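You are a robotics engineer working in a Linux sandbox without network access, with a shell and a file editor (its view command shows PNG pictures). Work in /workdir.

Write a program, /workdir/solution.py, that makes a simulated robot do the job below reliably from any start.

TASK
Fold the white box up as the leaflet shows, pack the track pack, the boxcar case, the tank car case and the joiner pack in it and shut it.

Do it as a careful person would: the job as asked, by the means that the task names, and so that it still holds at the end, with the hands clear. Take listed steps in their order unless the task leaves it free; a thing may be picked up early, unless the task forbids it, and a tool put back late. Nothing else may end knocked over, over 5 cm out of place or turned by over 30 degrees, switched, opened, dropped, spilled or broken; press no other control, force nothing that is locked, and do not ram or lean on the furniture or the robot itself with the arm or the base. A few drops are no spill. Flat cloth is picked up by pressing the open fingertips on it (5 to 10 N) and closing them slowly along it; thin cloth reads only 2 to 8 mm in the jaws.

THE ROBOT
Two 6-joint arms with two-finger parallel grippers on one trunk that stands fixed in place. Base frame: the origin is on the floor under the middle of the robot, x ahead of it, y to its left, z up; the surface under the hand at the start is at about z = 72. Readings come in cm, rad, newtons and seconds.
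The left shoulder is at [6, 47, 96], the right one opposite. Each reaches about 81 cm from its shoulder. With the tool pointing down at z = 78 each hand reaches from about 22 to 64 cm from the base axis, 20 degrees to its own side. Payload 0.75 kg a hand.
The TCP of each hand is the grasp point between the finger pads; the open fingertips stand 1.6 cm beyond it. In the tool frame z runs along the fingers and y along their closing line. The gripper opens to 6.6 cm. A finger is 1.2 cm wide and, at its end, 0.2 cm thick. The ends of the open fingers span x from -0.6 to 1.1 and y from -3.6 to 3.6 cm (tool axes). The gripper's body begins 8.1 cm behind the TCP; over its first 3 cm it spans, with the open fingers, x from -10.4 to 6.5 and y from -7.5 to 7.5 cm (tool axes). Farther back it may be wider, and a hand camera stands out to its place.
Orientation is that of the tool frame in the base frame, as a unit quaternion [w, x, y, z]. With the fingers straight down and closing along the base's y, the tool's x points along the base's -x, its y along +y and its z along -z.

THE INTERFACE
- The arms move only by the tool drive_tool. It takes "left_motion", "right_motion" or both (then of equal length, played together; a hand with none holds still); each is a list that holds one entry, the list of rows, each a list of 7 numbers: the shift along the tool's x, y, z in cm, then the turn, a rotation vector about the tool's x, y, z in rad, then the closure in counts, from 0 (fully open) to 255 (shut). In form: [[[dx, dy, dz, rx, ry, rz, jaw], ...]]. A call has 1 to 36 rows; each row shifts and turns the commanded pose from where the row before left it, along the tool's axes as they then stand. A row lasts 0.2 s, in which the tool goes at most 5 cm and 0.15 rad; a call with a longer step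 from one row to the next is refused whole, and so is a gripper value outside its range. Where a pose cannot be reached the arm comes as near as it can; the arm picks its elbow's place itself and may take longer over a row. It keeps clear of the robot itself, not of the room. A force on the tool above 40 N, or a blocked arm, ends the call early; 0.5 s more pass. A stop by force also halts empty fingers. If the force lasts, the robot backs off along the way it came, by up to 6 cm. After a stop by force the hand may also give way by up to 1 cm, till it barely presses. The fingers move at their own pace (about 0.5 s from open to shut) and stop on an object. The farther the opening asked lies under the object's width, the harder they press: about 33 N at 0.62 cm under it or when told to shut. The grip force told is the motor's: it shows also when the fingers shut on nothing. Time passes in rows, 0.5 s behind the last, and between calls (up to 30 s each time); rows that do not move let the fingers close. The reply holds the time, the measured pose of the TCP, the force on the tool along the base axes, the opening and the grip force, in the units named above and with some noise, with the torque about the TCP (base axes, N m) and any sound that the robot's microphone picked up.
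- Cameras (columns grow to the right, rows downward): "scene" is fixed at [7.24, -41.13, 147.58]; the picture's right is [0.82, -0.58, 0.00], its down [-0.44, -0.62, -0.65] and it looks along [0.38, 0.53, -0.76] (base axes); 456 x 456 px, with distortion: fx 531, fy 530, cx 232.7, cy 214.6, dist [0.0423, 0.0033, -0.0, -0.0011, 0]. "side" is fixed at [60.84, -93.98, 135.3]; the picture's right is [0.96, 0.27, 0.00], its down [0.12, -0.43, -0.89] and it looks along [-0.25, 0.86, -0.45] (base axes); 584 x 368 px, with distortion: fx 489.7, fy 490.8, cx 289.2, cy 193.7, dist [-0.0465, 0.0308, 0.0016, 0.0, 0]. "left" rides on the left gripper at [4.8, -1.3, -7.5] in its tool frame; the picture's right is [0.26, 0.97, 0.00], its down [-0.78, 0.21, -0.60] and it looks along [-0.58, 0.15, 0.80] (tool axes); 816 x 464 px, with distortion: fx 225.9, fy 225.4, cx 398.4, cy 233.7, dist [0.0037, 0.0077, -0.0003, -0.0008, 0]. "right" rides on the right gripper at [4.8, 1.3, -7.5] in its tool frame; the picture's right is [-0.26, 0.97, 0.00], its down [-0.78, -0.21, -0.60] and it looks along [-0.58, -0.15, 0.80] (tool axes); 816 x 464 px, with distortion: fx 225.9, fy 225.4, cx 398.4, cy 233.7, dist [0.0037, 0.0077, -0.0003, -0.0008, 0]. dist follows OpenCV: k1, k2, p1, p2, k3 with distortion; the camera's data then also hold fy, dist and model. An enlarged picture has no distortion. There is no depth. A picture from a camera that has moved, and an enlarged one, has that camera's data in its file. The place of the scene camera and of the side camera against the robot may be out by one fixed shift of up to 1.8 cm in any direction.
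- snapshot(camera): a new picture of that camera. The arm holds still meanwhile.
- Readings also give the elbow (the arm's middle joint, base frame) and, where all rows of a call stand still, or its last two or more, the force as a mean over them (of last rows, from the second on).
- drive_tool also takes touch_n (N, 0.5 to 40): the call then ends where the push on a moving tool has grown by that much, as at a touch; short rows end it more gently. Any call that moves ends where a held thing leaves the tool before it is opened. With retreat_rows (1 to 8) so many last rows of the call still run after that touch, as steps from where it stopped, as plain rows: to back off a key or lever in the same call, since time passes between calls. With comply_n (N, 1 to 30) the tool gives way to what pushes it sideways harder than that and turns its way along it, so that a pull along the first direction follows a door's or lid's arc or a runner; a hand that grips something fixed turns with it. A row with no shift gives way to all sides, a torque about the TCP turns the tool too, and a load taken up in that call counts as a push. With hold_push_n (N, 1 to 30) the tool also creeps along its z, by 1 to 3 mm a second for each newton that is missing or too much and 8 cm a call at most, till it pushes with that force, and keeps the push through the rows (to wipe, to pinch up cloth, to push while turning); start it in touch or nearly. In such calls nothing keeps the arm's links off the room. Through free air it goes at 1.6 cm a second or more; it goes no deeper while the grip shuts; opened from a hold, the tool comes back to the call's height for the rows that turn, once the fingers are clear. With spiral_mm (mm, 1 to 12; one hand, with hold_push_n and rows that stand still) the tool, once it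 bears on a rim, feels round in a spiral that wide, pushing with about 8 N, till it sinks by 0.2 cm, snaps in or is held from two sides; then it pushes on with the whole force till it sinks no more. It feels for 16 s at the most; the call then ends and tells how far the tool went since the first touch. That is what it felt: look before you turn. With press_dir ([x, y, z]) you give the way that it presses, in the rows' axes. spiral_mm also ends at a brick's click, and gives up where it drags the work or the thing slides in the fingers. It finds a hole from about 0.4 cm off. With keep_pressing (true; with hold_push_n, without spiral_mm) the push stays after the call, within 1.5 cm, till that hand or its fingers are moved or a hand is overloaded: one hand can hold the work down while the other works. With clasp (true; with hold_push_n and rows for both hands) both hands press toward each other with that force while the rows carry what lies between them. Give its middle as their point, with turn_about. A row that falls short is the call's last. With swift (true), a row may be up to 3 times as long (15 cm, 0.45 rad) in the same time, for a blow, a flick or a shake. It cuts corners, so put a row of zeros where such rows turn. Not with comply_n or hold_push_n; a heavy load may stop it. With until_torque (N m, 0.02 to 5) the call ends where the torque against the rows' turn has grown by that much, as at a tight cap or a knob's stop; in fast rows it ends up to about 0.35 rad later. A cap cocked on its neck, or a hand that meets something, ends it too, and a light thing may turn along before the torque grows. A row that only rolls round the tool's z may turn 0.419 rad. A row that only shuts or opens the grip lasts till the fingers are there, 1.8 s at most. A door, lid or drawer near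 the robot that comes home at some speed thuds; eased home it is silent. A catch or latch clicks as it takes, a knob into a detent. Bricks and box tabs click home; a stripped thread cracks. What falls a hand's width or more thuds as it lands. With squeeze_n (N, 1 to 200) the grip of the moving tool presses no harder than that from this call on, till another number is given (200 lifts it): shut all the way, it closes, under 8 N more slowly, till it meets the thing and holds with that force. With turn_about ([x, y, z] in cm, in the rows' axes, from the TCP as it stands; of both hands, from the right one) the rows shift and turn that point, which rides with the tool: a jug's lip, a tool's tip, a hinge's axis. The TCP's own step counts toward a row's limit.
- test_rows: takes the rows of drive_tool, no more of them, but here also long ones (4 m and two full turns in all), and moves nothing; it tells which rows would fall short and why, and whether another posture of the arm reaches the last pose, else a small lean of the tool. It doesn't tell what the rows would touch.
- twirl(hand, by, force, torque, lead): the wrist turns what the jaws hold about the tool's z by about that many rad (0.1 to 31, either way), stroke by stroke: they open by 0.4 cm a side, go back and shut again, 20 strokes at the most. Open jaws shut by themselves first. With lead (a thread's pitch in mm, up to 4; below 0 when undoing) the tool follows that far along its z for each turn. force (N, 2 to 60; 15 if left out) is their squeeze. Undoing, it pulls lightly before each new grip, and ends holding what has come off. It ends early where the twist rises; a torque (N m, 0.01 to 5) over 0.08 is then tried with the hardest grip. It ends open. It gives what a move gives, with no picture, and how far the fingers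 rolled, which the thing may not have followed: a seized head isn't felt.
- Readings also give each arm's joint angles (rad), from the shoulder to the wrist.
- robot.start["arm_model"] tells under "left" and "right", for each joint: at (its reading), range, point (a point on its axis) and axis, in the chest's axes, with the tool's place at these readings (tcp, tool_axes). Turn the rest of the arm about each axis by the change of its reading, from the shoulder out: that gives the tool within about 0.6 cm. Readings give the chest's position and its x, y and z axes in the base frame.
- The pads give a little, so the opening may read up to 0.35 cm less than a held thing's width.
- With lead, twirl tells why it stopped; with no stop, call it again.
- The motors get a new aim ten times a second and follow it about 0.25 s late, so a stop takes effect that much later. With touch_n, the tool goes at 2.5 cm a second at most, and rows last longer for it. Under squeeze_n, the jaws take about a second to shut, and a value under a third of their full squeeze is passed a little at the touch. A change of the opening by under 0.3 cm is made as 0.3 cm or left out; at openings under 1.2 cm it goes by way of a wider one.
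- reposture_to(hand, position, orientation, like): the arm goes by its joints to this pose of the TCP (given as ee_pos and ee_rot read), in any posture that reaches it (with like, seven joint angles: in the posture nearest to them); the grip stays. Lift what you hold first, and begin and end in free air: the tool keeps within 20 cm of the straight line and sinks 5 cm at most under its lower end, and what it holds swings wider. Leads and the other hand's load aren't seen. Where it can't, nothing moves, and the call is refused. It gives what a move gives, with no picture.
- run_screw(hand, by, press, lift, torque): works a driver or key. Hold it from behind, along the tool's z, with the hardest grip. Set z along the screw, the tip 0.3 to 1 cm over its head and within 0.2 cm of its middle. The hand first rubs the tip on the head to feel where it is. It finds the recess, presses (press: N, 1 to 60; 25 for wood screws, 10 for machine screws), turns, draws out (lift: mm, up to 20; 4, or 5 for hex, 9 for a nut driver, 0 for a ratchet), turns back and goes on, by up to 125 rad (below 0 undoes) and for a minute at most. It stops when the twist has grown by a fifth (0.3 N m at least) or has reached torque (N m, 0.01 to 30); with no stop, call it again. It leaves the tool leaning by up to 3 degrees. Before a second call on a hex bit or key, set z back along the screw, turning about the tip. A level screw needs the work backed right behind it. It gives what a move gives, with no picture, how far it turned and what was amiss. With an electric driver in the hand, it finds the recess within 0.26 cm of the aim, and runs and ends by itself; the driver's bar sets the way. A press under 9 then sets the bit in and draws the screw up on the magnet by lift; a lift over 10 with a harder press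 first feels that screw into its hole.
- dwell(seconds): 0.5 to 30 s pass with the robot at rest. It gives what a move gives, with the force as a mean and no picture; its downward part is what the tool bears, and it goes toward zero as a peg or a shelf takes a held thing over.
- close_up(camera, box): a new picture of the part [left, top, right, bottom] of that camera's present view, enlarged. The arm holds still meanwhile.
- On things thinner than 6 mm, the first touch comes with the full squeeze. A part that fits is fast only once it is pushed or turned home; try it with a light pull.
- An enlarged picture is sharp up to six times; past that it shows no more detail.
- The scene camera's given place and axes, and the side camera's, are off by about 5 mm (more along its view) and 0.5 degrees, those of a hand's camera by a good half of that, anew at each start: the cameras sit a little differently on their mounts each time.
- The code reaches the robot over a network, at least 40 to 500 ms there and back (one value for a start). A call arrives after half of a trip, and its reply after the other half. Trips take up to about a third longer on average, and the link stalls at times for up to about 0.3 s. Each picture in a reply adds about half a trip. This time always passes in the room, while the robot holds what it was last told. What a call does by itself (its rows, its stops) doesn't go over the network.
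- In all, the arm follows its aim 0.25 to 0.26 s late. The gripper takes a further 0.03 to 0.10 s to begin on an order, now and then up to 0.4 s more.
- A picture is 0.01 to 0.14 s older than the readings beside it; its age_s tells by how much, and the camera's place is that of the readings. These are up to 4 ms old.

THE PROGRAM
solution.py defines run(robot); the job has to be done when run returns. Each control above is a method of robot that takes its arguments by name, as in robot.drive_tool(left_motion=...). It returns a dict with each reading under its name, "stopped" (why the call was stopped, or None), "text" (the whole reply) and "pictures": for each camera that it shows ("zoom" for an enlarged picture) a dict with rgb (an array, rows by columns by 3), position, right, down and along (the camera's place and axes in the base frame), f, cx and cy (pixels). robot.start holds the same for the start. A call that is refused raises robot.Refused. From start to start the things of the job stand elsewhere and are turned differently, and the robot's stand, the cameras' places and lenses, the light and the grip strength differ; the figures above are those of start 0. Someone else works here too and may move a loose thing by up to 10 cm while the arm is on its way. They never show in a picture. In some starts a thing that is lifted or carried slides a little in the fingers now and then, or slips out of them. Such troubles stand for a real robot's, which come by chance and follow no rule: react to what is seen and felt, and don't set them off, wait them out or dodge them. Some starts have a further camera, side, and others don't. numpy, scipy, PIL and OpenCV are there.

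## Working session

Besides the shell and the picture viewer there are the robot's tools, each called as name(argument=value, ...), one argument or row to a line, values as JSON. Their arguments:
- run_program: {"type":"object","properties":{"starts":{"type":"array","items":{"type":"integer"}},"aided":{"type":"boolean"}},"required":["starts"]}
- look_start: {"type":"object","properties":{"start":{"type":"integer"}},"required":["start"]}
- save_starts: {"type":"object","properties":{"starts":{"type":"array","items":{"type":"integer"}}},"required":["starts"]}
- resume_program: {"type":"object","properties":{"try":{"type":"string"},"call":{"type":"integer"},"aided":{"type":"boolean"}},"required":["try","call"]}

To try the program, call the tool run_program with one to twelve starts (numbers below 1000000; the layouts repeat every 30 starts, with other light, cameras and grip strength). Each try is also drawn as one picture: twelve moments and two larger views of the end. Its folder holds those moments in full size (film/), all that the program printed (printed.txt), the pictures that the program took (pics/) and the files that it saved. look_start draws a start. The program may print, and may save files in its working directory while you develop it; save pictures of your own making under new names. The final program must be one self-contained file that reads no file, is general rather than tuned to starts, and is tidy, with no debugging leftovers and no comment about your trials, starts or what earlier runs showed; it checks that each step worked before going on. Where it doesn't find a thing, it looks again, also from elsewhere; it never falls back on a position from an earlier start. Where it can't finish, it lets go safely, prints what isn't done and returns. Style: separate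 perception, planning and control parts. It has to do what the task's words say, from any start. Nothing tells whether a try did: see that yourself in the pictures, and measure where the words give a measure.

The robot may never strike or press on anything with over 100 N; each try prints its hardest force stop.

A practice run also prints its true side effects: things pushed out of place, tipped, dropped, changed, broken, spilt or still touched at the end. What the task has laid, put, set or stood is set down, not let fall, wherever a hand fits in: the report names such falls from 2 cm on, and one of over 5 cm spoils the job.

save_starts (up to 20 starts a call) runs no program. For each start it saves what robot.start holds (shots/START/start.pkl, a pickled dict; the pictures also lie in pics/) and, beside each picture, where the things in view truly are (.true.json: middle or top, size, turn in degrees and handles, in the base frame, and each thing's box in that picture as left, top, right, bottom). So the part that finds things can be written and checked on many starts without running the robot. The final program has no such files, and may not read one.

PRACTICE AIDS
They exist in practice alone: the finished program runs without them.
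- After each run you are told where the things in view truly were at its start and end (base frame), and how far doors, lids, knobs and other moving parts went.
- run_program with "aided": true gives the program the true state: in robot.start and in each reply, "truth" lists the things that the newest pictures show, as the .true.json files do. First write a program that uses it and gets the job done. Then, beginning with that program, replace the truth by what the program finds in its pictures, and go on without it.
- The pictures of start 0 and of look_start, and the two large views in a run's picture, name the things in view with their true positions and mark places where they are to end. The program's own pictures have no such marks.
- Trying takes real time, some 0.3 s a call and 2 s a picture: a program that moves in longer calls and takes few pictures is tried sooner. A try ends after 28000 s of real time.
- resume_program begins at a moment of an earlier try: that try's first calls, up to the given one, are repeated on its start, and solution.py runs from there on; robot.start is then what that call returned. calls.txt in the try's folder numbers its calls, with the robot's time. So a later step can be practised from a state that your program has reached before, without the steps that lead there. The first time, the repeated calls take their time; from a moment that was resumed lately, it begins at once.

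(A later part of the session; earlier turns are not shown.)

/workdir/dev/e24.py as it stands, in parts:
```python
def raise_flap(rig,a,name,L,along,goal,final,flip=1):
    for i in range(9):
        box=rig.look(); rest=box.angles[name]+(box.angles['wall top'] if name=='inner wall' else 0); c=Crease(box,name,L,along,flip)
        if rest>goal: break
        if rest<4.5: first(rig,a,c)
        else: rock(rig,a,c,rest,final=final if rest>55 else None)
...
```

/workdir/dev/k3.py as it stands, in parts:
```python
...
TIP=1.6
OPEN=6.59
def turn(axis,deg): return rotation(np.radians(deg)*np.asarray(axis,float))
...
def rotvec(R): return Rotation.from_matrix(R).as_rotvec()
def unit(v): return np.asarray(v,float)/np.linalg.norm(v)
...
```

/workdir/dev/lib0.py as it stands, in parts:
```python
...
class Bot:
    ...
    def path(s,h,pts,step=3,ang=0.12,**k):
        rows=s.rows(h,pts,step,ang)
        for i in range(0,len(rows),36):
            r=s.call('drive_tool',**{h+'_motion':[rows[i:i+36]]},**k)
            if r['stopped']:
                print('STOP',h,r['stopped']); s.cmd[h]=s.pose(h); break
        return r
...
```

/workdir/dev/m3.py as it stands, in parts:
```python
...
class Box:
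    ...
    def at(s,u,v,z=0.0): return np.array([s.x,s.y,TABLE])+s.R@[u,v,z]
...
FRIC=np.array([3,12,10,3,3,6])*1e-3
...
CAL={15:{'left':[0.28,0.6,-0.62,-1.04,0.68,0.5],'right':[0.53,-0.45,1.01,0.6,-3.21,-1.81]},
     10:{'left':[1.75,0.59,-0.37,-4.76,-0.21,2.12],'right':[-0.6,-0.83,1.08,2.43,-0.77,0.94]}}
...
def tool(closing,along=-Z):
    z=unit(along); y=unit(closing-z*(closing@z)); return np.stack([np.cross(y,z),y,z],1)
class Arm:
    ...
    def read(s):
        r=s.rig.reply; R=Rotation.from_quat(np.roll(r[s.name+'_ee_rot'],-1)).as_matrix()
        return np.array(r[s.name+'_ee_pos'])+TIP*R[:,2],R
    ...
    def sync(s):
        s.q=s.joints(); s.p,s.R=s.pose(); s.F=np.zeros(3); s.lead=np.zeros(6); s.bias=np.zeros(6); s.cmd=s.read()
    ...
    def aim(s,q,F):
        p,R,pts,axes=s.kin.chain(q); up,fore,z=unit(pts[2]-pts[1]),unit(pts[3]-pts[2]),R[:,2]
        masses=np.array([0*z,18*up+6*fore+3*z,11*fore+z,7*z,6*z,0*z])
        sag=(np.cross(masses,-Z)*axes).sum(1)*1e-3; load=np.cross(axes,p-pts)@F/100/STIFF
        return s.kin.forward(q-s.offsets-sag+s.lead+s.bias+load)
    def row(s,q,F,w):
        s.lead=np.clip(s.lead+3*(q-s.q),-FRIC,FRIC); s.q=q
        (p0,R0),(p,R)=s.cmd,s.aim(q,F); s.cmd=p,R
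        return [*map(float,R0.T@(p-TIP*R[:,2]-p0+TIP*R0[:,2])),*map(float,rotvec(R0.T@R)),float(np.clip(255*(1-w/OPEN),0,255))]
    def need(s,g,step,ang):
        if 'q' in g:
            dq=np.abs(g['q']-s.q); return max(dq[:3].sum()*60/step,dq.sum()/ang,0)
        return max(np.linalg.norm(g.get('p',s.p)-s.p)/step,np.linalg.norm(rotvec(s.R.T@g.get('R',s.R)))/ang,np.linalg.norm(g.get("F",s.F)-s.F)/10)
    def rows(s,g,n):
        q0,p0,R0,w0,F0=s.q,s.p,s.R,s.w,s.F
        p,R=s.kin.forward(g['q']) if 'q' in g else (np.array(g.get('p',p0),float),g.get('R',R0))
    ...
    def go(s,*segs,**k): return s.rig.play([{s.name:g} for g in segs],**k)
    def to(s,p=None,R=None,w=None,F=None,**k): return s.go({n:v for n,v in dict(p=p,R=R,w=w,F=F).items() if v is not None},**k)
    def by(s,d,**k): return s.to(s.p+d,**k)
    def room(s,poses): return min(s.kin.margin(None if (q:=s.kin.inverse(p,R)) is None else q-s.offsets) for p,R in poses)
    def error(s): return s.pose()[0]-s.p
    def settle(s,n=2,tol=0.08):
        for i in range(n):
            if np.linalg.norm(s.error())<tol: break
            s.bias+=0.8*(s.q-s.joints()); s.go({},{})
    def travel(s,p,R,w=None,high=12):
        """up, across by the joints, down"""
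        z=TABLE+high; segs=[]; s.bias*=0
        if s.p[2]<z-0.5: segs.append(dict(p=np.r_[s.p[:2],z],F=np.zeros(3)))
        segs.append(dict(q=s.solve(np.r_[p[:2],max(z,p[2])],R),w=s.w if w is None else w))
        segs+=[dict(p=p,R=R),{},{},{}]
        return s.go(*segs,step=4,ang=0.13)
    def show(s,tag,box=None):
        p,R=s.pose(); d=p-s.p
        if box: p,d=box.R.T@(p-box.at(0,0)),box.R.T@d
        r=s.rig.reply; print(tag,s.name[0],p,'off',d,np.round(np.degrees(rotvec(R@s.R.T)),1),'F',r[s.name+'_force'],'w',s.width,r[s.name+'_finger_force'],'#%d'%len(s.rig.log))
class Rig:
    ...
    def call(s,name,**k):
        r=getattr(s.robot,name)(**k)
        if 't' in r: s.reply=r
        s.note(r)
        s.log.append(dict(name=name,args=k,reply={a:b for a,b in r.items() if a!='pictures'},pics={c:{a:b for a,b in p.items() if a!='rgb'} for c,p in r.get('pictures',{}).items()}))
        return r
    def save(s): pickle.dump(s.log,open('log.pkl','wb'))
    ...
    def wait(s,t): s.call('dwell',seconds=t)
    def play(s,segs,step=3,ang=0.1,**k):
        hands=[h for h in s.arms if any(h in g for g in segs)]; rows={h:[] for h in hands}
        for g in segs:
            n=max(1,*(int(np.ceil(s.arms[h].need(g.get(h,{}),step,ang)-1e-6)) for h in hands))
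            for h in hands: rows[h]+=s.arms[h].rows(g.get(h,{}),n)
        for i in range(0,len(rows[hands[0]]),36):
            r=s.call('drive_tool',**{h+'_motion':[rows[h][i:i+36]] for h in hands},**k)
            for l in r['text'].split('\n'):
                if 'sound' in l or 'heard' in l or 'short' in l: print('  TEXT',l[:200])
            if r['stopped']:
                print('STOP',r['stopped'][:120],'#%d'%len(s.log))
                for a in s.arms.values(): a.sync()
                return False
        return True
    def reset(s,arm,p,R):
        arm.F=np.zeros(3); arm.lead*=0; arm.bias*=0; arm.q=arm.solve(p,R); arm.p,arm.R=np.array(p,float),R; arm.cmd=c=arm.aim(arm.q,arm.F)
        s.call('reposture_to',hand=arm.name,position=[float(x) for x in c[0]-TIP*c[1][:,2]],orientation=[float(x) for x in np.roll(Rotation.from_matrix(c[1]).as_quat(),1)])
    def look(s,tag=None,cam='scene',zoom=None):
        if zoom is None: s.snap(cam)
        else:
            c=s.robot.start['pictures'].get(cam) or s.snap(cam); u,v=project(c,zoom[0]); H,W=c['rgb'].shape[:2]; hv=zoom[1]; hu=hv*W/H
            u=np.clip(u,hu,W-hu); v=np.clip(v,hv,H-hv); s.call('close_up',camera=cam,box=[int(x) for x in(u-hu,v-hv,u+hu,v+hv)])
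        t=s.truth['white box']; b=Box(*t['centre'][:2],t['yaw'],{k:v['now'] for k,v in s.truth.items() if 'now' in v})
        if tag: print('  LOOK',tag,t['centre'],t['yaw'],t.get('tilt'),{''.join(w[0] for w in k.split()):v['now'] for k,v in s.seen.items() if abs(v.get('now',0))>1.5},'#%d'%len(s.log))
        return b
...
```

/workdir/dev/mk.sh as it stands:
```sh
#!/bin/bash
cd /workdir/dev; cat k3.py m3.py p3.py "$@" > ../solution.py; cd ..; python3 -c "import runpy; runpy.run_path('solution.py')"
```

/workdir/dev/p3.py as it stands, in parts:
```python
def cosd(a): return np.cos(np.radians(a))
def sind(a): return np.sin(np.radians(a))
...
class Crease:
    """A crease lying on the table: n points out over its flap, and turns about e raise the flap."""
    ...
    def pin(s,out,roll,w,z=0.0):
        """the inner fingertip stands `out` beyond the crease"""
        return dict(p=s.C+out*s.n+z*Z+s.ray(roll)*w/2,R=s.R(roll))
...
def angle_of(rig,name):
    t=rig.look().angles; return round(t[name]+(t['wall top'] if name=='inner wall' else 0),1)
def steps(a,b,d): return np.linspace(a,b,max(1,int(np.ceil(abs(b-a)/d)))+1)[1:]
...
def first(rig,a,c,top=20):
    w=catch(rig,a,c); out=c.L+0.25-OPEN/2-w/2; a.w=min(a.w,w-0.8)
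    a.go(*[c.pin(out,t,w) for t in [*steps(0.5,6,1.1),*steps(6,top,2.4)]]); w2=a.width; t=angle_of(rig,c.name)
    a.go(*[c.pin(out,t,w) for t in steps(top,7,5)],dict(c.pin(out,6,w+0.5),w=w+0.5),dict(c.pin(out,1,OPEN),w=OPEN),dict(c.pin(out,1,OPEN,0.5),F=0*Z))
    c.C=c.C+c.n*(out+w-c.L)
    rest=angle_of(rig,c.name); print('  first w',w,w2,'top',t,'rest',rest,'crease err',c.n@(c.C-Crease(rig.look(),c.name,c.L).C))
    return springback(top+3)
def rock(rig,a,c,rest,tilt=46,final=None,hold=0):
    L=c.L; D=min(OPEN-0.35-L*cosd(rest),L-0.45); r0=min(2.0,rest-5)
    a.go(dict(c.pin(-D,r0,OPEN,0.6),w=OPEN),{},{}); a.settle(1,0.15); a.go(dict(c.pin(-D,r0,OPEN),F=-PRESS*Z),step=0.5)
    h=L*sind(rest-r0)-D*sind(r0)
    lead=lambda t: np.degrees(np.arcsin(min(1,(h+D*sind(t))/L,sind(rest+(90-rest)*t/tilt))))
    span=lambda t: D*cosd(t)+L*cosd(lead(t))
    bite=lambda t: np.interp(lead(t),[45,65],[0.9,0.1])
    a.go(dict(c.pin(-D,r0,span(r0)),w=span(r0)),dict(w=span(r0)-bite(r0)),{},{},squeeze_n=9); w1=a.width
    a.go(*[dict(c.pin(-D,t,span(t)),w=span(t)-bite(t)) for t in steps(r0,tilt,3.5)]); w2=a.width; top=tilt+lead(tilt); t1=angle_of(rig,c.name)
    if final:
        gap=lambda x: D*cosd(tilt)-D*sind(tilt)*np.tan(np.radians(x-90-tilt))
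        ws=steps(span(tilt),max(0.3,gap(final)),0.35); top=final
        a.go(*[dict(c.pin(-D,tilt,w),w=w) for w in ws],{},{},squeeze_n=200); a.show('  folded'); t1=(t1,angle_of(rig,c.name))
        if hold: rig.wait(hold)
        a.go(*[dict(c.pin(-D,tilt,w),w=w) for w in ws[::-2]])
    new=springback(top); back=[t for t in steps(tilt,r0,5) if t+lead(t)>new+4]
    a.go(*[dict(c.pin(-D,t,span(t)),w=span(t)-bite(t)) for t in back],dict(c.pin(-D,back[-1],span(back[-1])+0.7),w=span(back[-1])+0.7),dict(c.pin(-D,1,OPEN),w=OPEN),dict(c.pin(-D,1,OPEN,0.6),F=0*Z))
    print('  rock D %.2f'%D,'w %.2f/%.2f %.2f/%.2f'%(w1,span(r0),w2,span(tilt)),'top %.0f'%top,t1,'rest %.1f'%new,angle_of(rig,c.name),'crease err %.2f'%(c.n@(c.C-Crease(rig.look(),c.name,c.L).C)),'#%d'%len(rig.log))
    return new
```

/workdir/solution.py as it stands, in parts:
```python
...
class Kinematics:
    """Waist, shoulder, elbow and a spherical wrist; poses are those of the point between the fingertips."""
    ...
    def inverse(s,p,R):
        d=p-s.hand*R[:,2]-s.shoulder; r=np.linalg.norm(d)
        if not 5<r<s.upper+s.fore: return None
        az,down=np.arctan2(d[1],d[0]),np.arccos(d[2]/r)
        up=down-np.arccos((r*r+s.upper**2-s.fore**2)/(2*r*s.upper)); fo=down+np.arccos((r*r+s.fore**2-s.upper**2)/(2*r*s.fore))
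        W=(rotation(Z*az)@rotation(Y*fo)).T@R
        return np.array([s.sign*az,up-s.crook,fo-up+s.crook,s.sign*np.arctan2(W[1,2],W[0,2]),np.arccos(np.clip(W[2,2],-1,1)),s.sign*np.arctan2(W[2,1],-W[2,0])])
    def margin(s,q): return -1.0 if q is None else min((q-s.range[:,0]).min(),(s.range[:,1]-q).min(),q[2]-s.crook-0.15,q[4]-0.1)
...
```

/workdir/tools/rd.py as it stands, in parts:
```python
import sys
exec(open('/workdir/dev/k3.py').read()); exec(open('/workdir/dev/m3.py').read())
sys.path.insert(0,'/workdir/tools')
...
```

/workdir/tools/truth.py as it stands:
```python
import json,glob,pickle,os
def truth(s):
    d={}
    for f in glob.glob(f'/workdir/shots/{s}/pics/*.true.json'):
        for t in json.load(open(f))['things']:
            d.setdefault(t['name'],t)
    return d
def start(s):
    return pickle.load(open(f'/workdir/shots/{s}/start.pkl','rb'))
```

View /workdir/runs/039_start15/film.png

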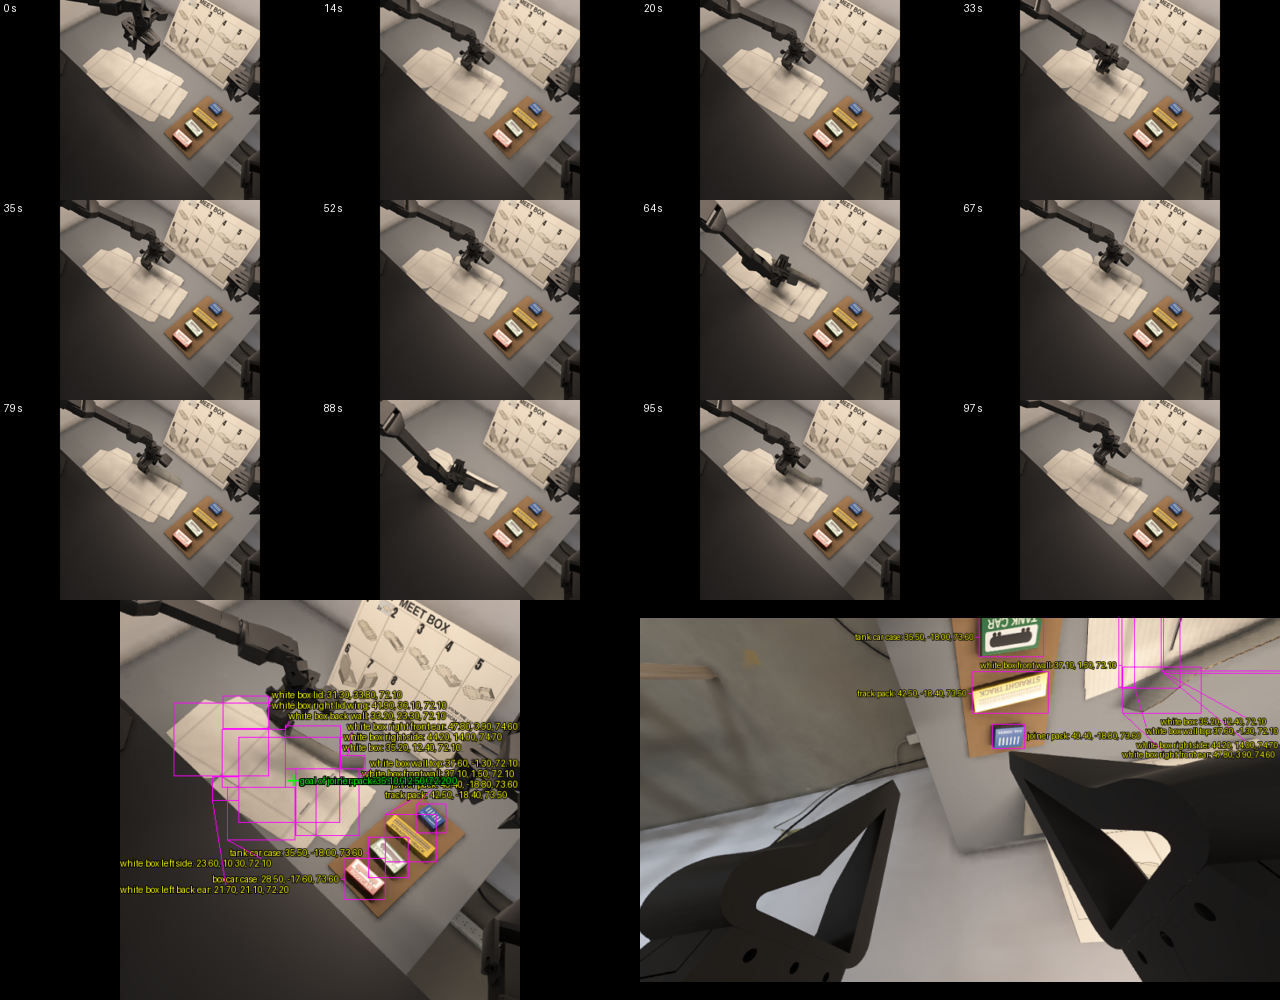

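```bash
cd /workdir && python3 - <<'E'
s=open('dev/m3.py').read()
a=s.index("    def row(s,q,F,w):"); b=s.index("    def need(")
s=s[:a]+'''    def row(s,q,F,w):
        s.lead=np.clip(s.lead+3*(q-s.q),-FRIC,FRIC); s.q=q
        return (*s.aim(q,F),w)
    def encode(s,aims):
        rows=[]
        for p,R,w in aims:
            p0,R0=s.cmd; s.cmd=p,R
            rows.append([*map(float,R0.T@(p-TIP*R[:,2]-p0+TIP*R0[:,2])),*map(float,rotvec(R0.T@R)),float(np.clip(255*(1-w/OPEN),0,255))])
        return [rows]
'''+s[b:]
a=s.index("        for i in range(0,len(rows[hands[0]]),36):"); b=s.index("    def reset(")
s=s[:a]+'''        i=0; s.lost=False
        while i<len(rows[hands[0]]):
            r=s.call('drive_tool',**{h+'_motion':s.arms[h].encode(rows[h][i:i+36]) for h in hands},**k)
            for l in r['text'].split('\\n'):
                if 'sound' in l or 'heard' in l or 'short' in l: print('  TEXT',l[:200])
            if not r['stopped']: i+=36; continue
            print('STOP',r['stopped'][:120],'#%d'%len(s.log))
            if 'left the tool' in r['stopped']:
                s.lost=True; i=min(i+int(re.search(r'row (\\d+)',r['stopped'])[1]),len(rows[hands[0]])-1)
                for a in s.arms.values(): a.cmd=a.read()
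                continue
            for a in s.arms.values(): a.sync()
            return False
        return True
'''+s[b:]
s="import re\n"+s
open('dev/m3.py','w').write(s)
s=open('dev/p3.py').read()
a=s.index("    a.go(*[c.pin(out,t,w) for t in [*steps(0.5,6,1.1)"); b=s.index("    a.go(*[c.pin(out,t,w) for t in steps(top,7,5)]")
s=s[:a]+'''    t0=0.5; ws=[]
    for t in(4,8,12,16,top):
        a.go(*[c.pin(out,x,w) for x in steps(t0,t,2)]); t0=t; ws.append((a.width,rig.reply[a.name+'_finger_force']))
        if a.width<w-0.5: break
    top=t0; w2=ws; t=angle_of(rig,c.name)
'''+s[b:]
s=s.replace("print('  first w',w,w2,'top',t,'rest',rest,'crease err',c.n@(c.C-Crease(rig.look(),c.name,c.L).C))","print('  first w',w,w2,'top',t,'rest',rest)")
s=s.replace("a.go(*[c.pin(out,t,w) for t in steps(top,7,5)],","a.go(*[c.pin(out,t,w) for t in steps(top,min(top,7),5)],")
s=s.replace("t+lead(t)>new+4]","t+lead(t)>new+12] or [tilt]")
s+='''def raise_flap(rig,a,name,L,along,goal,final,hold=0,flip=1):
    for i in range(10):
        box=rig.look(); rest=box.angles[name]+(box.angles['wall top'] if name=='inner wall' else 0); c=Crease(box,name,L,along,flip)
        if rest>goal: break
        if rest<4.5: first(rig,a,c)
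        else: rock(rig,a,c,rest,final=final if rest>45 else None,hold=hold)
    a.by(7*Z)
def carry(rig,a,x,y,yaw,name='right side',v=4):
    box=rig.look(); u=9.1*(1 if 'right' in name else -1); goal=Box(x,y,yaw)
    a.travel(box.at(u,v,7),tool(box.R[:,0]),3.0,high=8); a.settle(); a.to(box.at(u,v,3.2),step=1); a.go(dict(w=0),{},squeeze_n=200)
    a.to(goal.at(u,v,3.3),tool(goal.R[:,0]),step=1.5,ang=0.06); a.go({},{}); a.settle(); a.go(dict(w=2.5),{}); a.by(5*Z)
'''
open('dev/p3.py','w').write(s)
E
cat > dev/e25.py <<'E'
def run(robot):
    rig=Rig(robot,CAL[15]); a=rig.left
    try:
        raise_flap(rig,a,'right side',5.25,-3,84,152,10); rig.look('right up')
        carry(rig,a,41,20,0); rig.look('carried')
        raise_flap(rig,a,'left side',5.25,0,84,152,25,flip=-1)
        rig.look('end')
    except Trouble as e: print(e)
    finally: rig.save()
E
dev/mk.sh e25.py && python3 tools/mock.py 15 "{'right side':50,'left side':50}" | tail -3;  cat tools/mock.py
```

```text
"""dry run of solution.py: perfect arms, constant truth"""
import sys,runpy,copy,numpy as np,os
sys.path.insert(0,'/workdir/tools')
from truth import start,truth
from scipy.spatial.transform import Rotation as Ro
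ns={}; exec(open('/workdir/dev/k3.py').read(),ns)
class Refused(Exception): pass
class Mock:
    Refused=Refused
    def __init__(s,n,over=None):
        s.start=start(n); s.T=list(truth(n).values())
        for t in s.T:
            t.update((over or {}).get(t['name'].replace('white box ',''),{}))
        s.start['truth']=s.T; s.r={k:v for k,v in s.start.items() if k not in('pictures','arm_model')}; s.r['text']=''
        s.K={h:ns['Kinematics'](s.start['arm_model'][h],np.array([0,0,96.])) for h in('left','right')}
    def put(s,h,p,R):
        q=s.K[h].inverse(p+1.6*R[:,2],R)
        if q is None: print('MOCK: out of reach',h,p); return
        s.r[h+'_ee_pos']=list(p); s.r[h+'_ee_rot']=list(np.roll(Ro.from_matrix(R).as_quat(),1)); s.r[h+'_joint angles']=[q[0],q[1],0,*q[2:]]
    def drive_tool(s,**k):
        for h in('left','right'):
            for row in k.get(h+'_motion',[[]])[0]:
                if np.linalg.norm(row[:3])>5 or (np.linalg.norm(row[3:6])>0.15): raise Refused('step %s'%row)
                p=np.array(s.r[h+'_ee_pos']); R=Ro.from_quat(np.roll(s.r[h+'_ee_rot'],-1)).as_matrix()
                s.put(h,p+R@row[:3],R@Ro.from_rotvec(row[3:6]).as_matrix()); s.r[h+'_grip_width']=round(6.59*(1-row[6]/255),2)
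        s.r['t']+=0.5+0.2*max(len(k.get(h+'_motion',[[]])[0]) for h in('left','right'))
        return dict(s.r)
    def reposture_to(s,hand,position,orientation,**k):
        s.put(hand,np.array(position),Ro.from_quat(np.roll(orientation,-1)).as_matrix()); return dict(s.r)
    def dwell(s,seconds): s.r['t']+=seconds; return dict(s.r)
    def snapshot(s,camera): return dict(pictures={camera:s.start['pictures'][camera]},truth=s.T,text='',stopped=None)
    def close_up(s,camera,box): return dict(pictures={'zoom':s.start['pictures'][camera]},truth=s.T,text='',stopped=None)
if __name__=='__main__':
    os.makedirs('/tmp/mock',exist_ok=True); os.chdir('/tmp/mock')
    m=Mock(int(sys.argv[1]),eval(sys.argv[2]) if len(sys.argv)>2 else None); runpy.run_path('/workdir/solution.py')['run'](m); print('mock time',m.r['t'])Traceback (most recent call last):
  File "/workdir/tools/mock.py", line 35, in <module>
    m=Mock(int(sys.argv[1]),eval(sys.argv[2]) if len(sys.argv)>2 else None); runpy.run_path('/workdir/solution.py')['run'](m); print('mock time',m.r['t'])
  File "/workdir/tools/mock.py", line 13, in __init__
    t.update((over or {}).get(t['name'].replace('white box ',''),{}))
    ~~~~~~~~^^^^^^^^^^^^^^^^^^^^^^^^^^^^^^^^^^^^^^^^^^^^^^^^^^^^^^^^^
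TypeError: 'int' object is not iterable
```

```bash
cd /workdir && python3 tools/mock.py 15 "{'right side':{'now':50},'left side':{'now':50},'white box':{'centre':[41,20,72.1],'yaw':0}}" | tail -3; cat > dev/a12.py <<'E'
import sys,runpy; globals().update(runpy.run_path('/workdir/solution.py'))
sys.path.insert(0,'/workdir/tools'); from truth import start
st=start(15); K=Kinematics(st['arm_model']['left'],np.array([0,0,96.])); print(K.range)
for name,L in(('left side',5.25),('right side',5.25)):
  for yaw in(-15,0,15,30):
    print(name,'yaw',yaw)
    for y in(12,18,24,30):
        out=[]
        for x in(32,35,38,41,44):
            best=-9
            for flip in(1,-1):
                c=Crease(Box(x,y,yaw),name,L,0,flip)
                m=min(K.margin(K.inverse(**c.pin(-D,t,w))) for D,t,w in((0.5,-3,6),(1,46,5.8),(3,46,1),(3,25,5)))
                best=max(best,m)
            out.append('%5.2f'%best)
        print('  y',y,*out)
E
python3 dev/a12.py
```

```text
  rock D 2.87 w 5.60/6.38 1.89/1.99 top 152 (50, 50) rest 81.2 50 crease err 0.00 #278
  LOOK end [41, 20, 72.1] 0 0 {'ls': 50, 'rs': 50} #280
mock time 604.0000000000007
[[-3.05  3.05]
 [-1.82  1.22]
 [ 0.03  3.11]
 [-3.05  3.05]
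 [-1.83  2.2 ]
 [-3.05  3.05]]
left side yaw -15
  y 12  0.22  0.16  0.08 -0.02 -0.24
  y 18  0.26  0.27  0.21  0.13  0.04
  y 24  0.14  0.18  0.22  0.23  0.16
  y 30  0.02  0.08  0.13  0.19  0.23
left side yaw 0
  y 12  0.26  0.20  0.13  0.04 -0.09
  y 18  0.34  0.30  0.24  0.17  0.08
  y 24  0.22  0.25  0.28  0.25  0.18
  y 30  0.09  0.13  0.18  0.23  0.25
left side yaw 15
  y 12  0.30  0.25  0.19  0.11  0.00
  y 18  0.39  0.34  0.28  0.21  0.13
  y 24  0.30  0.33  0.35  0.29  0.22
  y 30  0.18  0.21  0.25  0.30  0.27
left side yaw 30
  y 12  0.35  0.30  0.24  0.17  0.09
  y 18  0.42  0.38  0.32  0.26  0.19
  y 24  0.39  0.42  0.38  0.33  0.26
  y 30  0.27  0.30  0.34  0.37  0.31
right side yaw -15
  y 12  0.26  0.17  0.06 -1.00 -1.00
  y 18  0.22  0.23  0.23  0.13 -0.04
  y 24  0.11  0.12  0.14  0.18  0.15
  y 30  0.04  0.02  0.04  0.08  0.13
right side yaw 0
  y 12  0.32  0.25  0.15  0.01 -1.00
  y 18  0.33  0.34  0.29  0.19  0.06
  y 24  0.23  0.23  0.25  0.27  0.20
  y 30  0.14  0.13  0.14  0.17  0.21
right side yaw 15
  y 12  0.39  0.33  0.25  0.14 -0.01
  y 18  0.45  0.42  0.35  0.27  0.16
  y 24  0.34  0.35  0.36  0.35  0.26
  y 30  0.24  0.24  0.26  0.28  0.31
right side yaw 30
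  y 12  0.39  0.36  0.33  0.25  0.15
  y 18  0.48  0.46  0.42  0.35  0.26
  y 24  0.44  0.45  0.47  0.42  0.33
  y 30  0.34  0.35  0.37  0.39  0.38
```

run_program(
  starts=[15],
  aided=true,
)

```text
start 15: the program ran to its end; ended at 231 s after 146 calls; force stops 0; side effects: none; picture: runs/040_start15/film.png
truly, at the start (base frame, cm): white box middle [36.1, 13.2, 72.1], turned 12.0 degrees; track pack middle [42.5, -18.4, 73.5], turned -91.0 degrees; white box inside top [36.1, 13.4, 72.2], turned 12.0 degrees; boxcar case middle [28.5, -17.6, 73.6], turned -90.0 degrees; tank car case middle [35.5, -18.0, 73.6], turned -97.0 degrees; joiner pack middle [49.4, -18.8, 73.6], turned -99.0 degrees; packing board middle [39.0, -18.2, 72.3], turned -93.0 degrees; white box front wall middle [38.4, 2.4, 72.1], turned to -0.0 degrees (shut 90.0, open 0.0); white box left side middle [24.6, 10.9, 72.1], turned to -0.0 degrees (shut 90.0, open 0.0); white box wall top middle [38.9, -0.4, 72.1], turned to -0.0 degrees (shut 90.0, open 0.0); white box left front ear middle [26.9, 0.0, 72.1], turned to -0.0 degrees (shut 90.0, open 0.0); white box back wall middle [33.8, 24.1, 72.1], turned to -0.0 degrees (shut 90.0, open 0.0); white box right side middle [47.6, 15.6, 72.1], turned to -0.0 degrees (shut 90.0, open 0.0); white box inner wall middle [39.5, -3.1, 72.1], turned to 0.0 degrees (shut 90.0, open 0.0); white box left back ear middle [22.4, 21.6, 72.1], turned to 0.0 degrees (shut 90.0, open 0.0); white box right front ear middle [49.8, 4.7, 72.1], turned to -0.0 degrees (shut 90.0, open 0.0)
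truly, at the end (base frame, cm): white box middle [40.9, 20.5, 72.1], turned -1.0 degrees; track pack middle [42.5, -18.4, 73.5], turned -91.0 degrees; white box inside top [40.9, 20.6, 72.2], turned -1.0 degrees; boxcar case middle [28.5, -17.6, 73.6], turned -90.0 degrees; tank car case middle [35.5, -18.0, 73.6], turned -97.0 degrees; joiner pack middle [49.4, -18.8, 73.6], turned -99.0 degrees; white box left side middle [31.8, 20.6, 74.7], turned to 90.1 degrees (shut 90.0, open 0.0); white box left back ear middle [30.9, 31.4, 74.7], turned to -22.9 degrees (shut 90.0, open 0.0); white box left front ear middle [30.4, 9.7, 74.7], turned to -22.9 degrees (shut 90.0, open 0.0); white box front wall middle [40.7, 9.4, 72.1], turned to 0.0 degrees (shut 90.0, open 0.0); white box back wall middle [41.1, 31.5, 72.1], turned to -0.0 degrees (shut 90.0, open 0.0); white box wall top middle [40.6, 6.6, 72.1], turned to -0.0 degrees (shut 90.0, open 0.0); white box right side middle [50.0, 20.3, 74.7], turned to 89.6 degrees (shut 90.0, open 0.0); white box inner wall middle [40.5, 3.8, 72.1], turned to -0.0 degrees (shut 90.0, open 0.0); white box right back ear middle [51.4, 31.0, 74.7], turned to -25.5 degrees (shut 90.0, open 0.0); white box right front ear middle [51.0, 9.4, 74.7], turned to -25.5 degrees (shut 90.0, open 0.0)
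truly, parts that move: white box front wall turns from 90 (shut) to 0 (open) degrees: -0 at the start, -0 to 0.4 on the way, 0 at the end; white box left side turns from 90 (shut) to 0 (open) degrees: -0 at the start, -0 to 154 on the way, 90.1 at the end; white box wall top turns from 90 (shut) to 0 (open) degrees: -0 at the start, -0 to -0 on the way, -0 at the end; white box left front ear turns from 90 (shut) to 0 (open) degrees: -0 at the start, -46.6 to 0.3 on the way, -22.9 at the end; white box back wall turns from 90 (shut) to 0 (open) degrees: -0 at the start, -0.5 to 0.3 on the way, -0 at the end; white box right side turns from 90 (shut) to 0 (open) degrees: -0 at the start, -0 to 155.6 on the way, 89.6 at the end; white box inner wall turns from 90 (shut) to 0 (open) degrees: 0 at the start, 0 to 0 on the way, -0 at the end; white box left back ear turns from 90 (shut) to 0 (open) degrees: 0 at the start, -46.6 to 0.2 on the way, -22.9 at the end
catch right side 5.64 6.9
  first w 5.64 [(5.63, 6.6), (5.62, 6.0), (5.62, 5.5), (5.59, 4.4), (4.69, 0.1)] top 3.3 rest 3.3
catch right side 5.89 7.1
  first w 5.89 [(5.87, 6.8), (5.86, 6.4), (5.83, 5.7), (5.81, 4.4), (5.78, 3.7)] top 27.4 rest 9.0
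  rock D 1.05 w 6.31/6.26 5.40/5.80 top 61 59.6 rest 28.4 27.2 crease err 0.20 #38
  rock D 1.57 w 6.31/6.32 4.06/5.17 top 85 98.6 rest 42.4 49.6 crease err -0.00 #48
  folded l [41.5  17.58 72.63] off [-0.27  0.04  0.13] [-0.9  0.8  1.1] F [1.5, -1.0, 28.4] w 1.46 3.9 #55
STOP stopped in row 1 (left hand): the held thing left the tool; the commanded pose is now the measured one #58
  rock D 2.84 w 5.76/6.38 1.73/1.97 top 152 (143.2, 150.1) rest 81.2 91.2 crease err -0.00 #62
  LOOK right up [35.8, 13.2, 72.1] 12.0 0 {'rs': 91.2, 'rbe': -25.6, 'rfe': -25.7} #65
  LOOK carried [41.2, 19.9, 72.1] 1.0 0 {'rs': 89.7, 'rbe': -25.6, 'rfe': -25.6} #78
catch left side 5.88 5.2
  first w 5.88 [(5.87, 5.4), (5.86, 4.8), (5.84, 4.1), (5.81, 3.4), (5.77, 6.7)] top 24.9 rest 8.7
  rock D 1.05 w 5.34/6.26 5.00/5.81 top 61 5.7 rest 28.2 5.8 crease err -0.29 #102
  rock D 1.02 w 5.93/6.25 5.52/5.82 top 59 57.1 rest 27.2 26.2 crease err 0.00 #111
  rock D 1.53 w 5.98/6.32 4.78/5.23 top 84 83.4 rest 41.5 40.9 crease err 0.00 #120
  rock D 2.27 w 5.60/6.36 3.26/3.58 top 114 113.4 rest 58.9 57.7 crease err -0.10 #129
STOP stopped in row 5 (left hand): the held thing left the tool; the commanded pose is now the measured one #136
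  folded l [34.62 20.59 72.53] off [-0.03  0.28 -0.07] [ 1.  -0.1 -1.7] F [-1.9, -1.5, 26.4] w 1.58 0.0 #137
  rock D 3.43 w 6.04/6.39 2.10/2.39 top 152 (142.1, 152.8) rest 81.2 90.1 crease err -0.01 #143
  LOOK end [40.9, 20.5, 72.1] -1.0 0 {'ls': 90.1, 'lbe': -22.9, 'lfe': -22.9, 'rs': 89.6, 'rbe': -25.5, 'rfe': -25.5} #146
```

```bash
cd /workdir
python3 - <<'E'
s=open('dev/m3.py').read()
a=s.index("    def room("); b=s.index("    def error(")
s=s[:a]+'''    def room(s,poses):
        qs=[s.kin.inverse(g['p'],g['R']) for g in poses]
        if any(q is None for q in qs) or (len(qs)>1 and np.abs(np.diff(qs,axis=0)).max()>2): return -1.0
        return min(s.kin.margin(q-s.offsets) for q in qs)
'''+s[b:]
s=s.replace("    def reset(s,arm,p,R):","""    def resume(s):
        for a in s.arms.values(): s.reset(a,a.p+2*Z,a.R); a.w=a.width
    def reset(s,arm,p,R):""")
open('dev/m3.py','w').write(s)
s=open('dev/p3.py').read()
s=s.replace("a.go(*[c.pin(out,x,w) for x in steps(t0,t,2)]); t0=t","a.go(*[c.pin(out,x,w) for x in steps(t0,t,2)],squeeze_n=min(9.5,5+t/4)); t0=t")
s=s.replace("D=min(OPEN-0.35-L*cosd(rest),L-0.45)","D=min(OPEN-0.45-L*cosd(rest),L-0.45)").replace("a.settle(1,0.15); a.go(dict(c.pin(-D,r0,OPEN),F","a.settle(2,0.12); a.go(dict(c.pin(-D,r0,OPEN),F")
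s+='''def leaning(arm,p,tilt,closing=None):
    """tool tilted toward its own shoulder"""
    out=unit(np.r_[(p-arm.kin.shoulder)[:2],0]); along=out*sind(tilt)-Z*cosd(tilt)
    return tool(out if closing is None else closing,along)
def pin_down(rig,a,p,tilt=35,N=15):
    R=max((leaning(a,p,tilt)@turn(Z,f) for f in(0,180)),key=lambda R:a.room([dict(p=p,R=R)]))
    a.travel(p+1.5*Z,R,0.0,high=9); a.settle(); a.to(p,F=-N*Z,step=0.7)
def unpin(a): a.go(dict(F=0*Z),dict(p=a.p+6*Z))
def ear_pose(box,su,sv,angle,flip,r=4.3,z=3.3):
    d=box.R@[-su*sind(angle),sv*cosd(angle),0]
    return dict(p=box.at(9.1*su,8.22*sv,z)+r*d,R=tool(flip*np.cross(Z,d)))
def fold_ear(rig,a,su,sv,top=158,hold=0):
    name=('right' if su>0 else 'left')+(' back' if sv>0 else ' front')+' ear'; box=rig.look(); rest=box.angles[name]
    flip=max((1,-1),key=lambda f:a.room([ear_pose(box,su,sv,t,f) for t in [rest,*steps(rest,top,10)]]))
    pose=lambda t,**k: ear_pose(box,su,sv,t,flip,**k)
    a.travel(**pose(rest,z=6.5),w=3.0,high=8); a.settle(); a.go(pose(rest),step=1); a.go(dict(w=0),{},squeeze_n=200); w=a.width
    a.go(*[pose(t) for t in steps(rest,top,7.5)],{},{},ang=0.14); a.show('  ear',box); t1=rig.look().angles[name]
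    if hold: rig.wait(hold)
    a.go(*[pose(t) for t in steps(top,92,7.5)],dict(w=2.5),{},pose(92,z=7.5),ang=0.14)
    print(name,'flip',flip,'w',w,'top',t1,'rest',rig.look('after').angles[name])
'''
open('dev/p3.py','w').write(s)
E
cat > dev/e26.py <<'E'
def run(robot):
    rig=Rig(robot,CAL[15]); a,b=rig.left,rig.right
    try:
        rig.resume(); box=rig.look('start')
        for su in(1,-1):
            box=rig.look(); pin_down(rig,b,box.at(-6*su,-17.5,0.2)); b.show('pin',box)
            for sv in(-1,1): fold_ear(rig,a,su,sv)
            unpin(b)
        rig.look('end')
    except Trouble as e: print(e)
    finally: rig.save()
E
dev/mk.sh e26.py && python3 tools/mock.py 15 "{'right side':{'now':90},'left side':{'now':90},'white box':{'centre':[41,20,72.1],'yaw':0},**{a+b+' ear':{'now':-25} for a in('left','right') for b in(' front',' back')}}" | tail -22
```

```text
  LOOK start [41, 20, 72.1] 0 0 {'ls': 90, 'lfe': -25, 'rs': 90, 'lbe': -25, 'rfe': -25} #3
pin r [ -7.02 -19.23  -2.42] off [-1.02 -1.73 -2.62] [-3.6  2.1  0. ] F [0.0, -0.2, 1.0] w 0.0 0.1 #8
left hand cannot reach [51.92  7.88 80.  ] [ 0.71  1.27  0.22 -0.    1.65  2.71]
mock time 9.8
```

```bash
cd /workdir && sed -i "s/rig.resume(); box=rig.look('start')/rig.resume(); carry(rig,a,40,25.5,0); box=rig.look('start')/" dev/e26.py && dev/mk.sh e26.py && python3 tools/mock.py 15 "{'right side':{'now':90},'left side':{'now':90},'white box':{'centre':[40,25.5,72.1],'yaw':0},**{a+b+' ear':{'now':-25} for a in('left','right') for b in(' front',' back')}}" | grep -v LOOK | tail -22
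```

```text
pin r [ -6.95 -19.36  -2.81] off [-0.95 -1.86 -3.01] [-4.  2.  0.] F [0.0, -0.2, 1.0] w 0.0 0.1 #18
  ear l [ 8.1  -4.28  3.64] off [ 0.61 -0.04  0.34] [-0.3 -0.5 -0.3] F [-0.4, -0.2, -0.2] w 0.0 0.0 #26
right front ear flip -1 w 0.0 top -25 rest -25
  ear l [8.05 3.72 3.83] off [ 0.56 -0.51  0.53] [-0.4 -0.8  0.3] F [-0.4, -0.2, -0.2] w 0.0 0.0 #35
right back ear flip -1 w 0.0 top 0.0 rest 0.0
pin r [  4.74 -19.25  -3.43] off [-1.26 -1.75 -3.63] [-3.9  2.8 -0. ] F [0.0, -0.2, 1.0] w 0.0 0.1 #44
  ear l [-7.21 -4.55  4.15] off [ 0.28 -0.31  0.85] [-0.9 -0.9  0.6] F [-0.4, -0.2, -0.2] w 0.0 0.0 #50
left front ear flip 1 w 0.0 top -25 rest -25
  ear l [-7.15  3.8   4.16] off [ 0.34 -0.44  0.86] [-0.9 -1.3 -0.9] F [-0.4, -0.2, -0.2] w 0.0 0.0 #59
left back ear flip 1 w 0.0 top -25 rest -25
mock time 109.89999999999999
```

resume_program(
  try="040_start15",
  call=146,
  aided=true,
)

```text
start 15: the program ran to its end; ended at 351 s after 65 calls; force stops 0; side effects: none; picture: runs/041_start15/film.png
truly, at the start (base frame, cm): white box middle [36.1, 13.2, 72.1], turned 12.0 degrees; track pack middle [42.5, -18.4, 73.5], turned -91.0 degrees; white box inside top [36.1, 13.4, 72.2], turned 12.0 degrees; boxcar case middle [28.5, -17.6, 73.6], turned -90.0 degrees; tank car case middle [35.5, -18.0, 73.6], turned -97.0 degrees; joiner pack middle [49.4, -18.8, 73.6], turned -99.0 degrees; packing board middle [39.0, -18.2, 72.3], turned -93.0 degrees; white box front wall middle [38.4, 2.4, 72.1], turned to -0.0 degrees (shut 90.0, open 0.0); white box left side middle [24.6, 10.9, 72.1], turned to -0.0 degrees (shut 90.0, open 0.0); white box wall top middle [38.9, -0.4, 72.1], turned to -0.0 degrees (shut 90.0, open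 0.0); white box left front ear middle [26.9, 0.0, 72.1], turned to -0.0 degrees (shut 90.0, open 0.0); white box back wall middle [33.8, 24.1, 72.1], turned to -0.0 degrees (shut 90.0, open 0.0); white box right side middle [47.6, 15.6, 72.1], turned to -0.0 degrees (shut 90.0, open 0.0); white box inner wall middle [39.5, -3.1, 72.1], turned to 0.0 degrees (shut 90.0, open 0.0); white box left back ear middle [22.4, 21.6, 72.1], turned to 0.0 degrees (shut 90.0, open 0.0); white box right front ear middle [49.8, 4.7, 72.1], turned to -0.0 degrees (shut 90.0, open 0.0)
truly, at the end (base frame, cm): white box middle [41.1, 25.9, 72.1], turned -2.0 degrees; track pack middle [42.5, -18.4, 73.5], turned -91.0 degrees; white box inside top [41.1, 26.0, 72.2], turned -2.0 degrees; boxcar case middle [28.5, -17.6, 73.6], turned -90.0 degrees; tank car case middle [35.5, -18.0, 73.6], turned -97.0 degrees; joiner pack middle [49.4, -18.8, 73.6], turned -99.0 degrees; white box left back ear middle [35.0, 34.7, 74.7], turned to 81.6 degrees (shut 90.0, open 0.0); white box inner wall middle [40.7, 9.2, 72.1], turned to 0.2 degrees (shut 90.0, open 0.0); white box wall top middle [40.8, 12.0, 72.1], turned to -0.2 degrees (shut 90.0, open 0.0); white box back wall middle [41.4, 37.0, 72.1], turned to -0.0 degrees (shut 90.0, open 0.0); white box front wall middle [40.8, 14.8, 72.1], turned to 0.0 degrees (shut 90.0, open 0.0); white box right front ear middle [47.1, 17.1, 74.6], turned to 82.3 degrees (shut 90.0, open 0.0); white box left side middle [32.0, 26.2, 74.7], turned to 89.7 degrees (shut 90.0, open 0.0); white box right back ear middle [47.7, 34.3, 74.6], turned to 83.1 degrees (shut 90.0, open 0.0); white box left front ear middle [34.7, 17.5, 74.7], turned to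 82.6 degrees (shut 90.0, open 0.0); white box right side middle [50.2, 25.7, 74.7], turned to 90.8 degrees (shut 90.0, open 0.0)
truly, parts that move: white box front wall turns from 90 (shut) to 0 (open) degrees: -0 at the start, -2.5 to 0.4 on the way, 0 at the end; white box left side turns from 90 (shut) to 0 (open) degrees: -0 at the start, -0 to 154 on the way, 89.7 at the end; white box wall top turns from 90 (shut) to 0 (open) degrees: -0 at the start, -0.3 to 1.1 on the way, -0.2 at the end; white box left front ear turns from 90 (shut) to 0 (open) degrees: -0 at the start, -46.6 to 158.2 on the way, 82.6 at the end; white box back wall turns from 90 (shut) to 0 (open) degrees: -0 at the start, -0.5 to 0.3 on the way, -0 at the end; white box right side turns from 90 (shut) to 0 (open) degrees: -0 at the start, -0 to 155.6 on the way, 90.8 at the end; white box inner wall turns from 90 (shut) to 0 (open) degrees: 0 at the start, 0 to 1.1 on the way, 0.2 at the end; white box left back ear turns from 90 (shut) to 0 (open) degrees: 0 at the start, -46.6 to 156.4 on the way, 81.6 at the end
  LOOK start [40.1, 25.3, 72.1] 1.0 0 {'rs': 90.3, 'rbe': -25.5, 'rfe': -25.5, 'ls': 90.1, 'lbe': -22.9} #13
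pin r [ -5.99 -17.56   0.35] off [ 0.01 -0.06  0.15] [-0.3 -0.  -0.1] F [-6.7, -14.6, 24.5] w 0.0 23.8 #16
  ear l [ 7.53 -4.33  3.31] off [ 0.04 -0.09  0.01] [ 0.4  0.3 -0.4] F [-9.0, 5.8, 1.7] w 0.08 32.0 #24
  LOOK after [40.4, 25.7, 72.2] 0.0 0 {'rfe': 82.4, 'lfe': -22.9, 'rs': 89.9, 'ls': 90.1, 'rbe': -25.5, 'lbe': -22.8} #27
right front ear flip -1 w 0.08 top 156.9 rest 82.4
  ear l [7.8  4.14 3.58] off [ 0.31 -0.09  0.28] [-0.3 -0.4  0.1] F [-9.5, 4.5, 2.7] w 0.08 31.8 #34
  LOOK after [40.7, 25.7, 72.2] -1.0 0 {'rbe': 83.2, 'lfe': -22.8, 'rs': 90.8, 'rfe': 82.4, 'lbe': -22.8} #37
right back ear flip -1 w 0.08 top 159.6 rest 83.2
pin r [  5.81 -17.8    0.33] off [-0.19 -0.3   0.13] [-0.3  0.4 -0. ] F [-9.0, -10.6, 23.4] w 0.0 23.5 #43
  ear l [-7.48 -4.43  3.53] off [ 0.01 -0.2   0.23] [-0.3 -0.5 -0.1] F [4.8, -5.0, -5.6] w 0.08 32.2 #50
  LOOK after [40.8, 25.8, 72.2] -1.0 0 {'lfe': 82.7, 'rfe': 82.3, 'ls': 90.0, 'rs': 90.8, 'lbe': -22.8, 'rbe': 83.2} #53
left front ear flip 1 w 0.08 top 158.2 rest 82.7
  ear l [-6.94  4.5   3.58] off [0.55 0.26 0.28] [ 0.  -0.3  0.1] F [6.6, -1.4, -5.6] w 0.08 32.0 #60
  LOOK after [41.1, 25.9, 72.1] -2.0 0 {'lbe': 81.7, 'rfe': 82.3, 'ls': 89.7, 'rbe': 83.1, 'lfe': 82.6, 'rs': 90.8} #63
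left back ear flip 1 w 0.08 top 156.4 rest 81.7
  LOOK end [41.1, 25.9, 72.1] -2.0 0 {'lbe': 81.6, 'rfe': 82.3, 'ls': 89.7, 'rbe': 83.1, 'lfe': 82.6, 'rs': 90.8} #65
```

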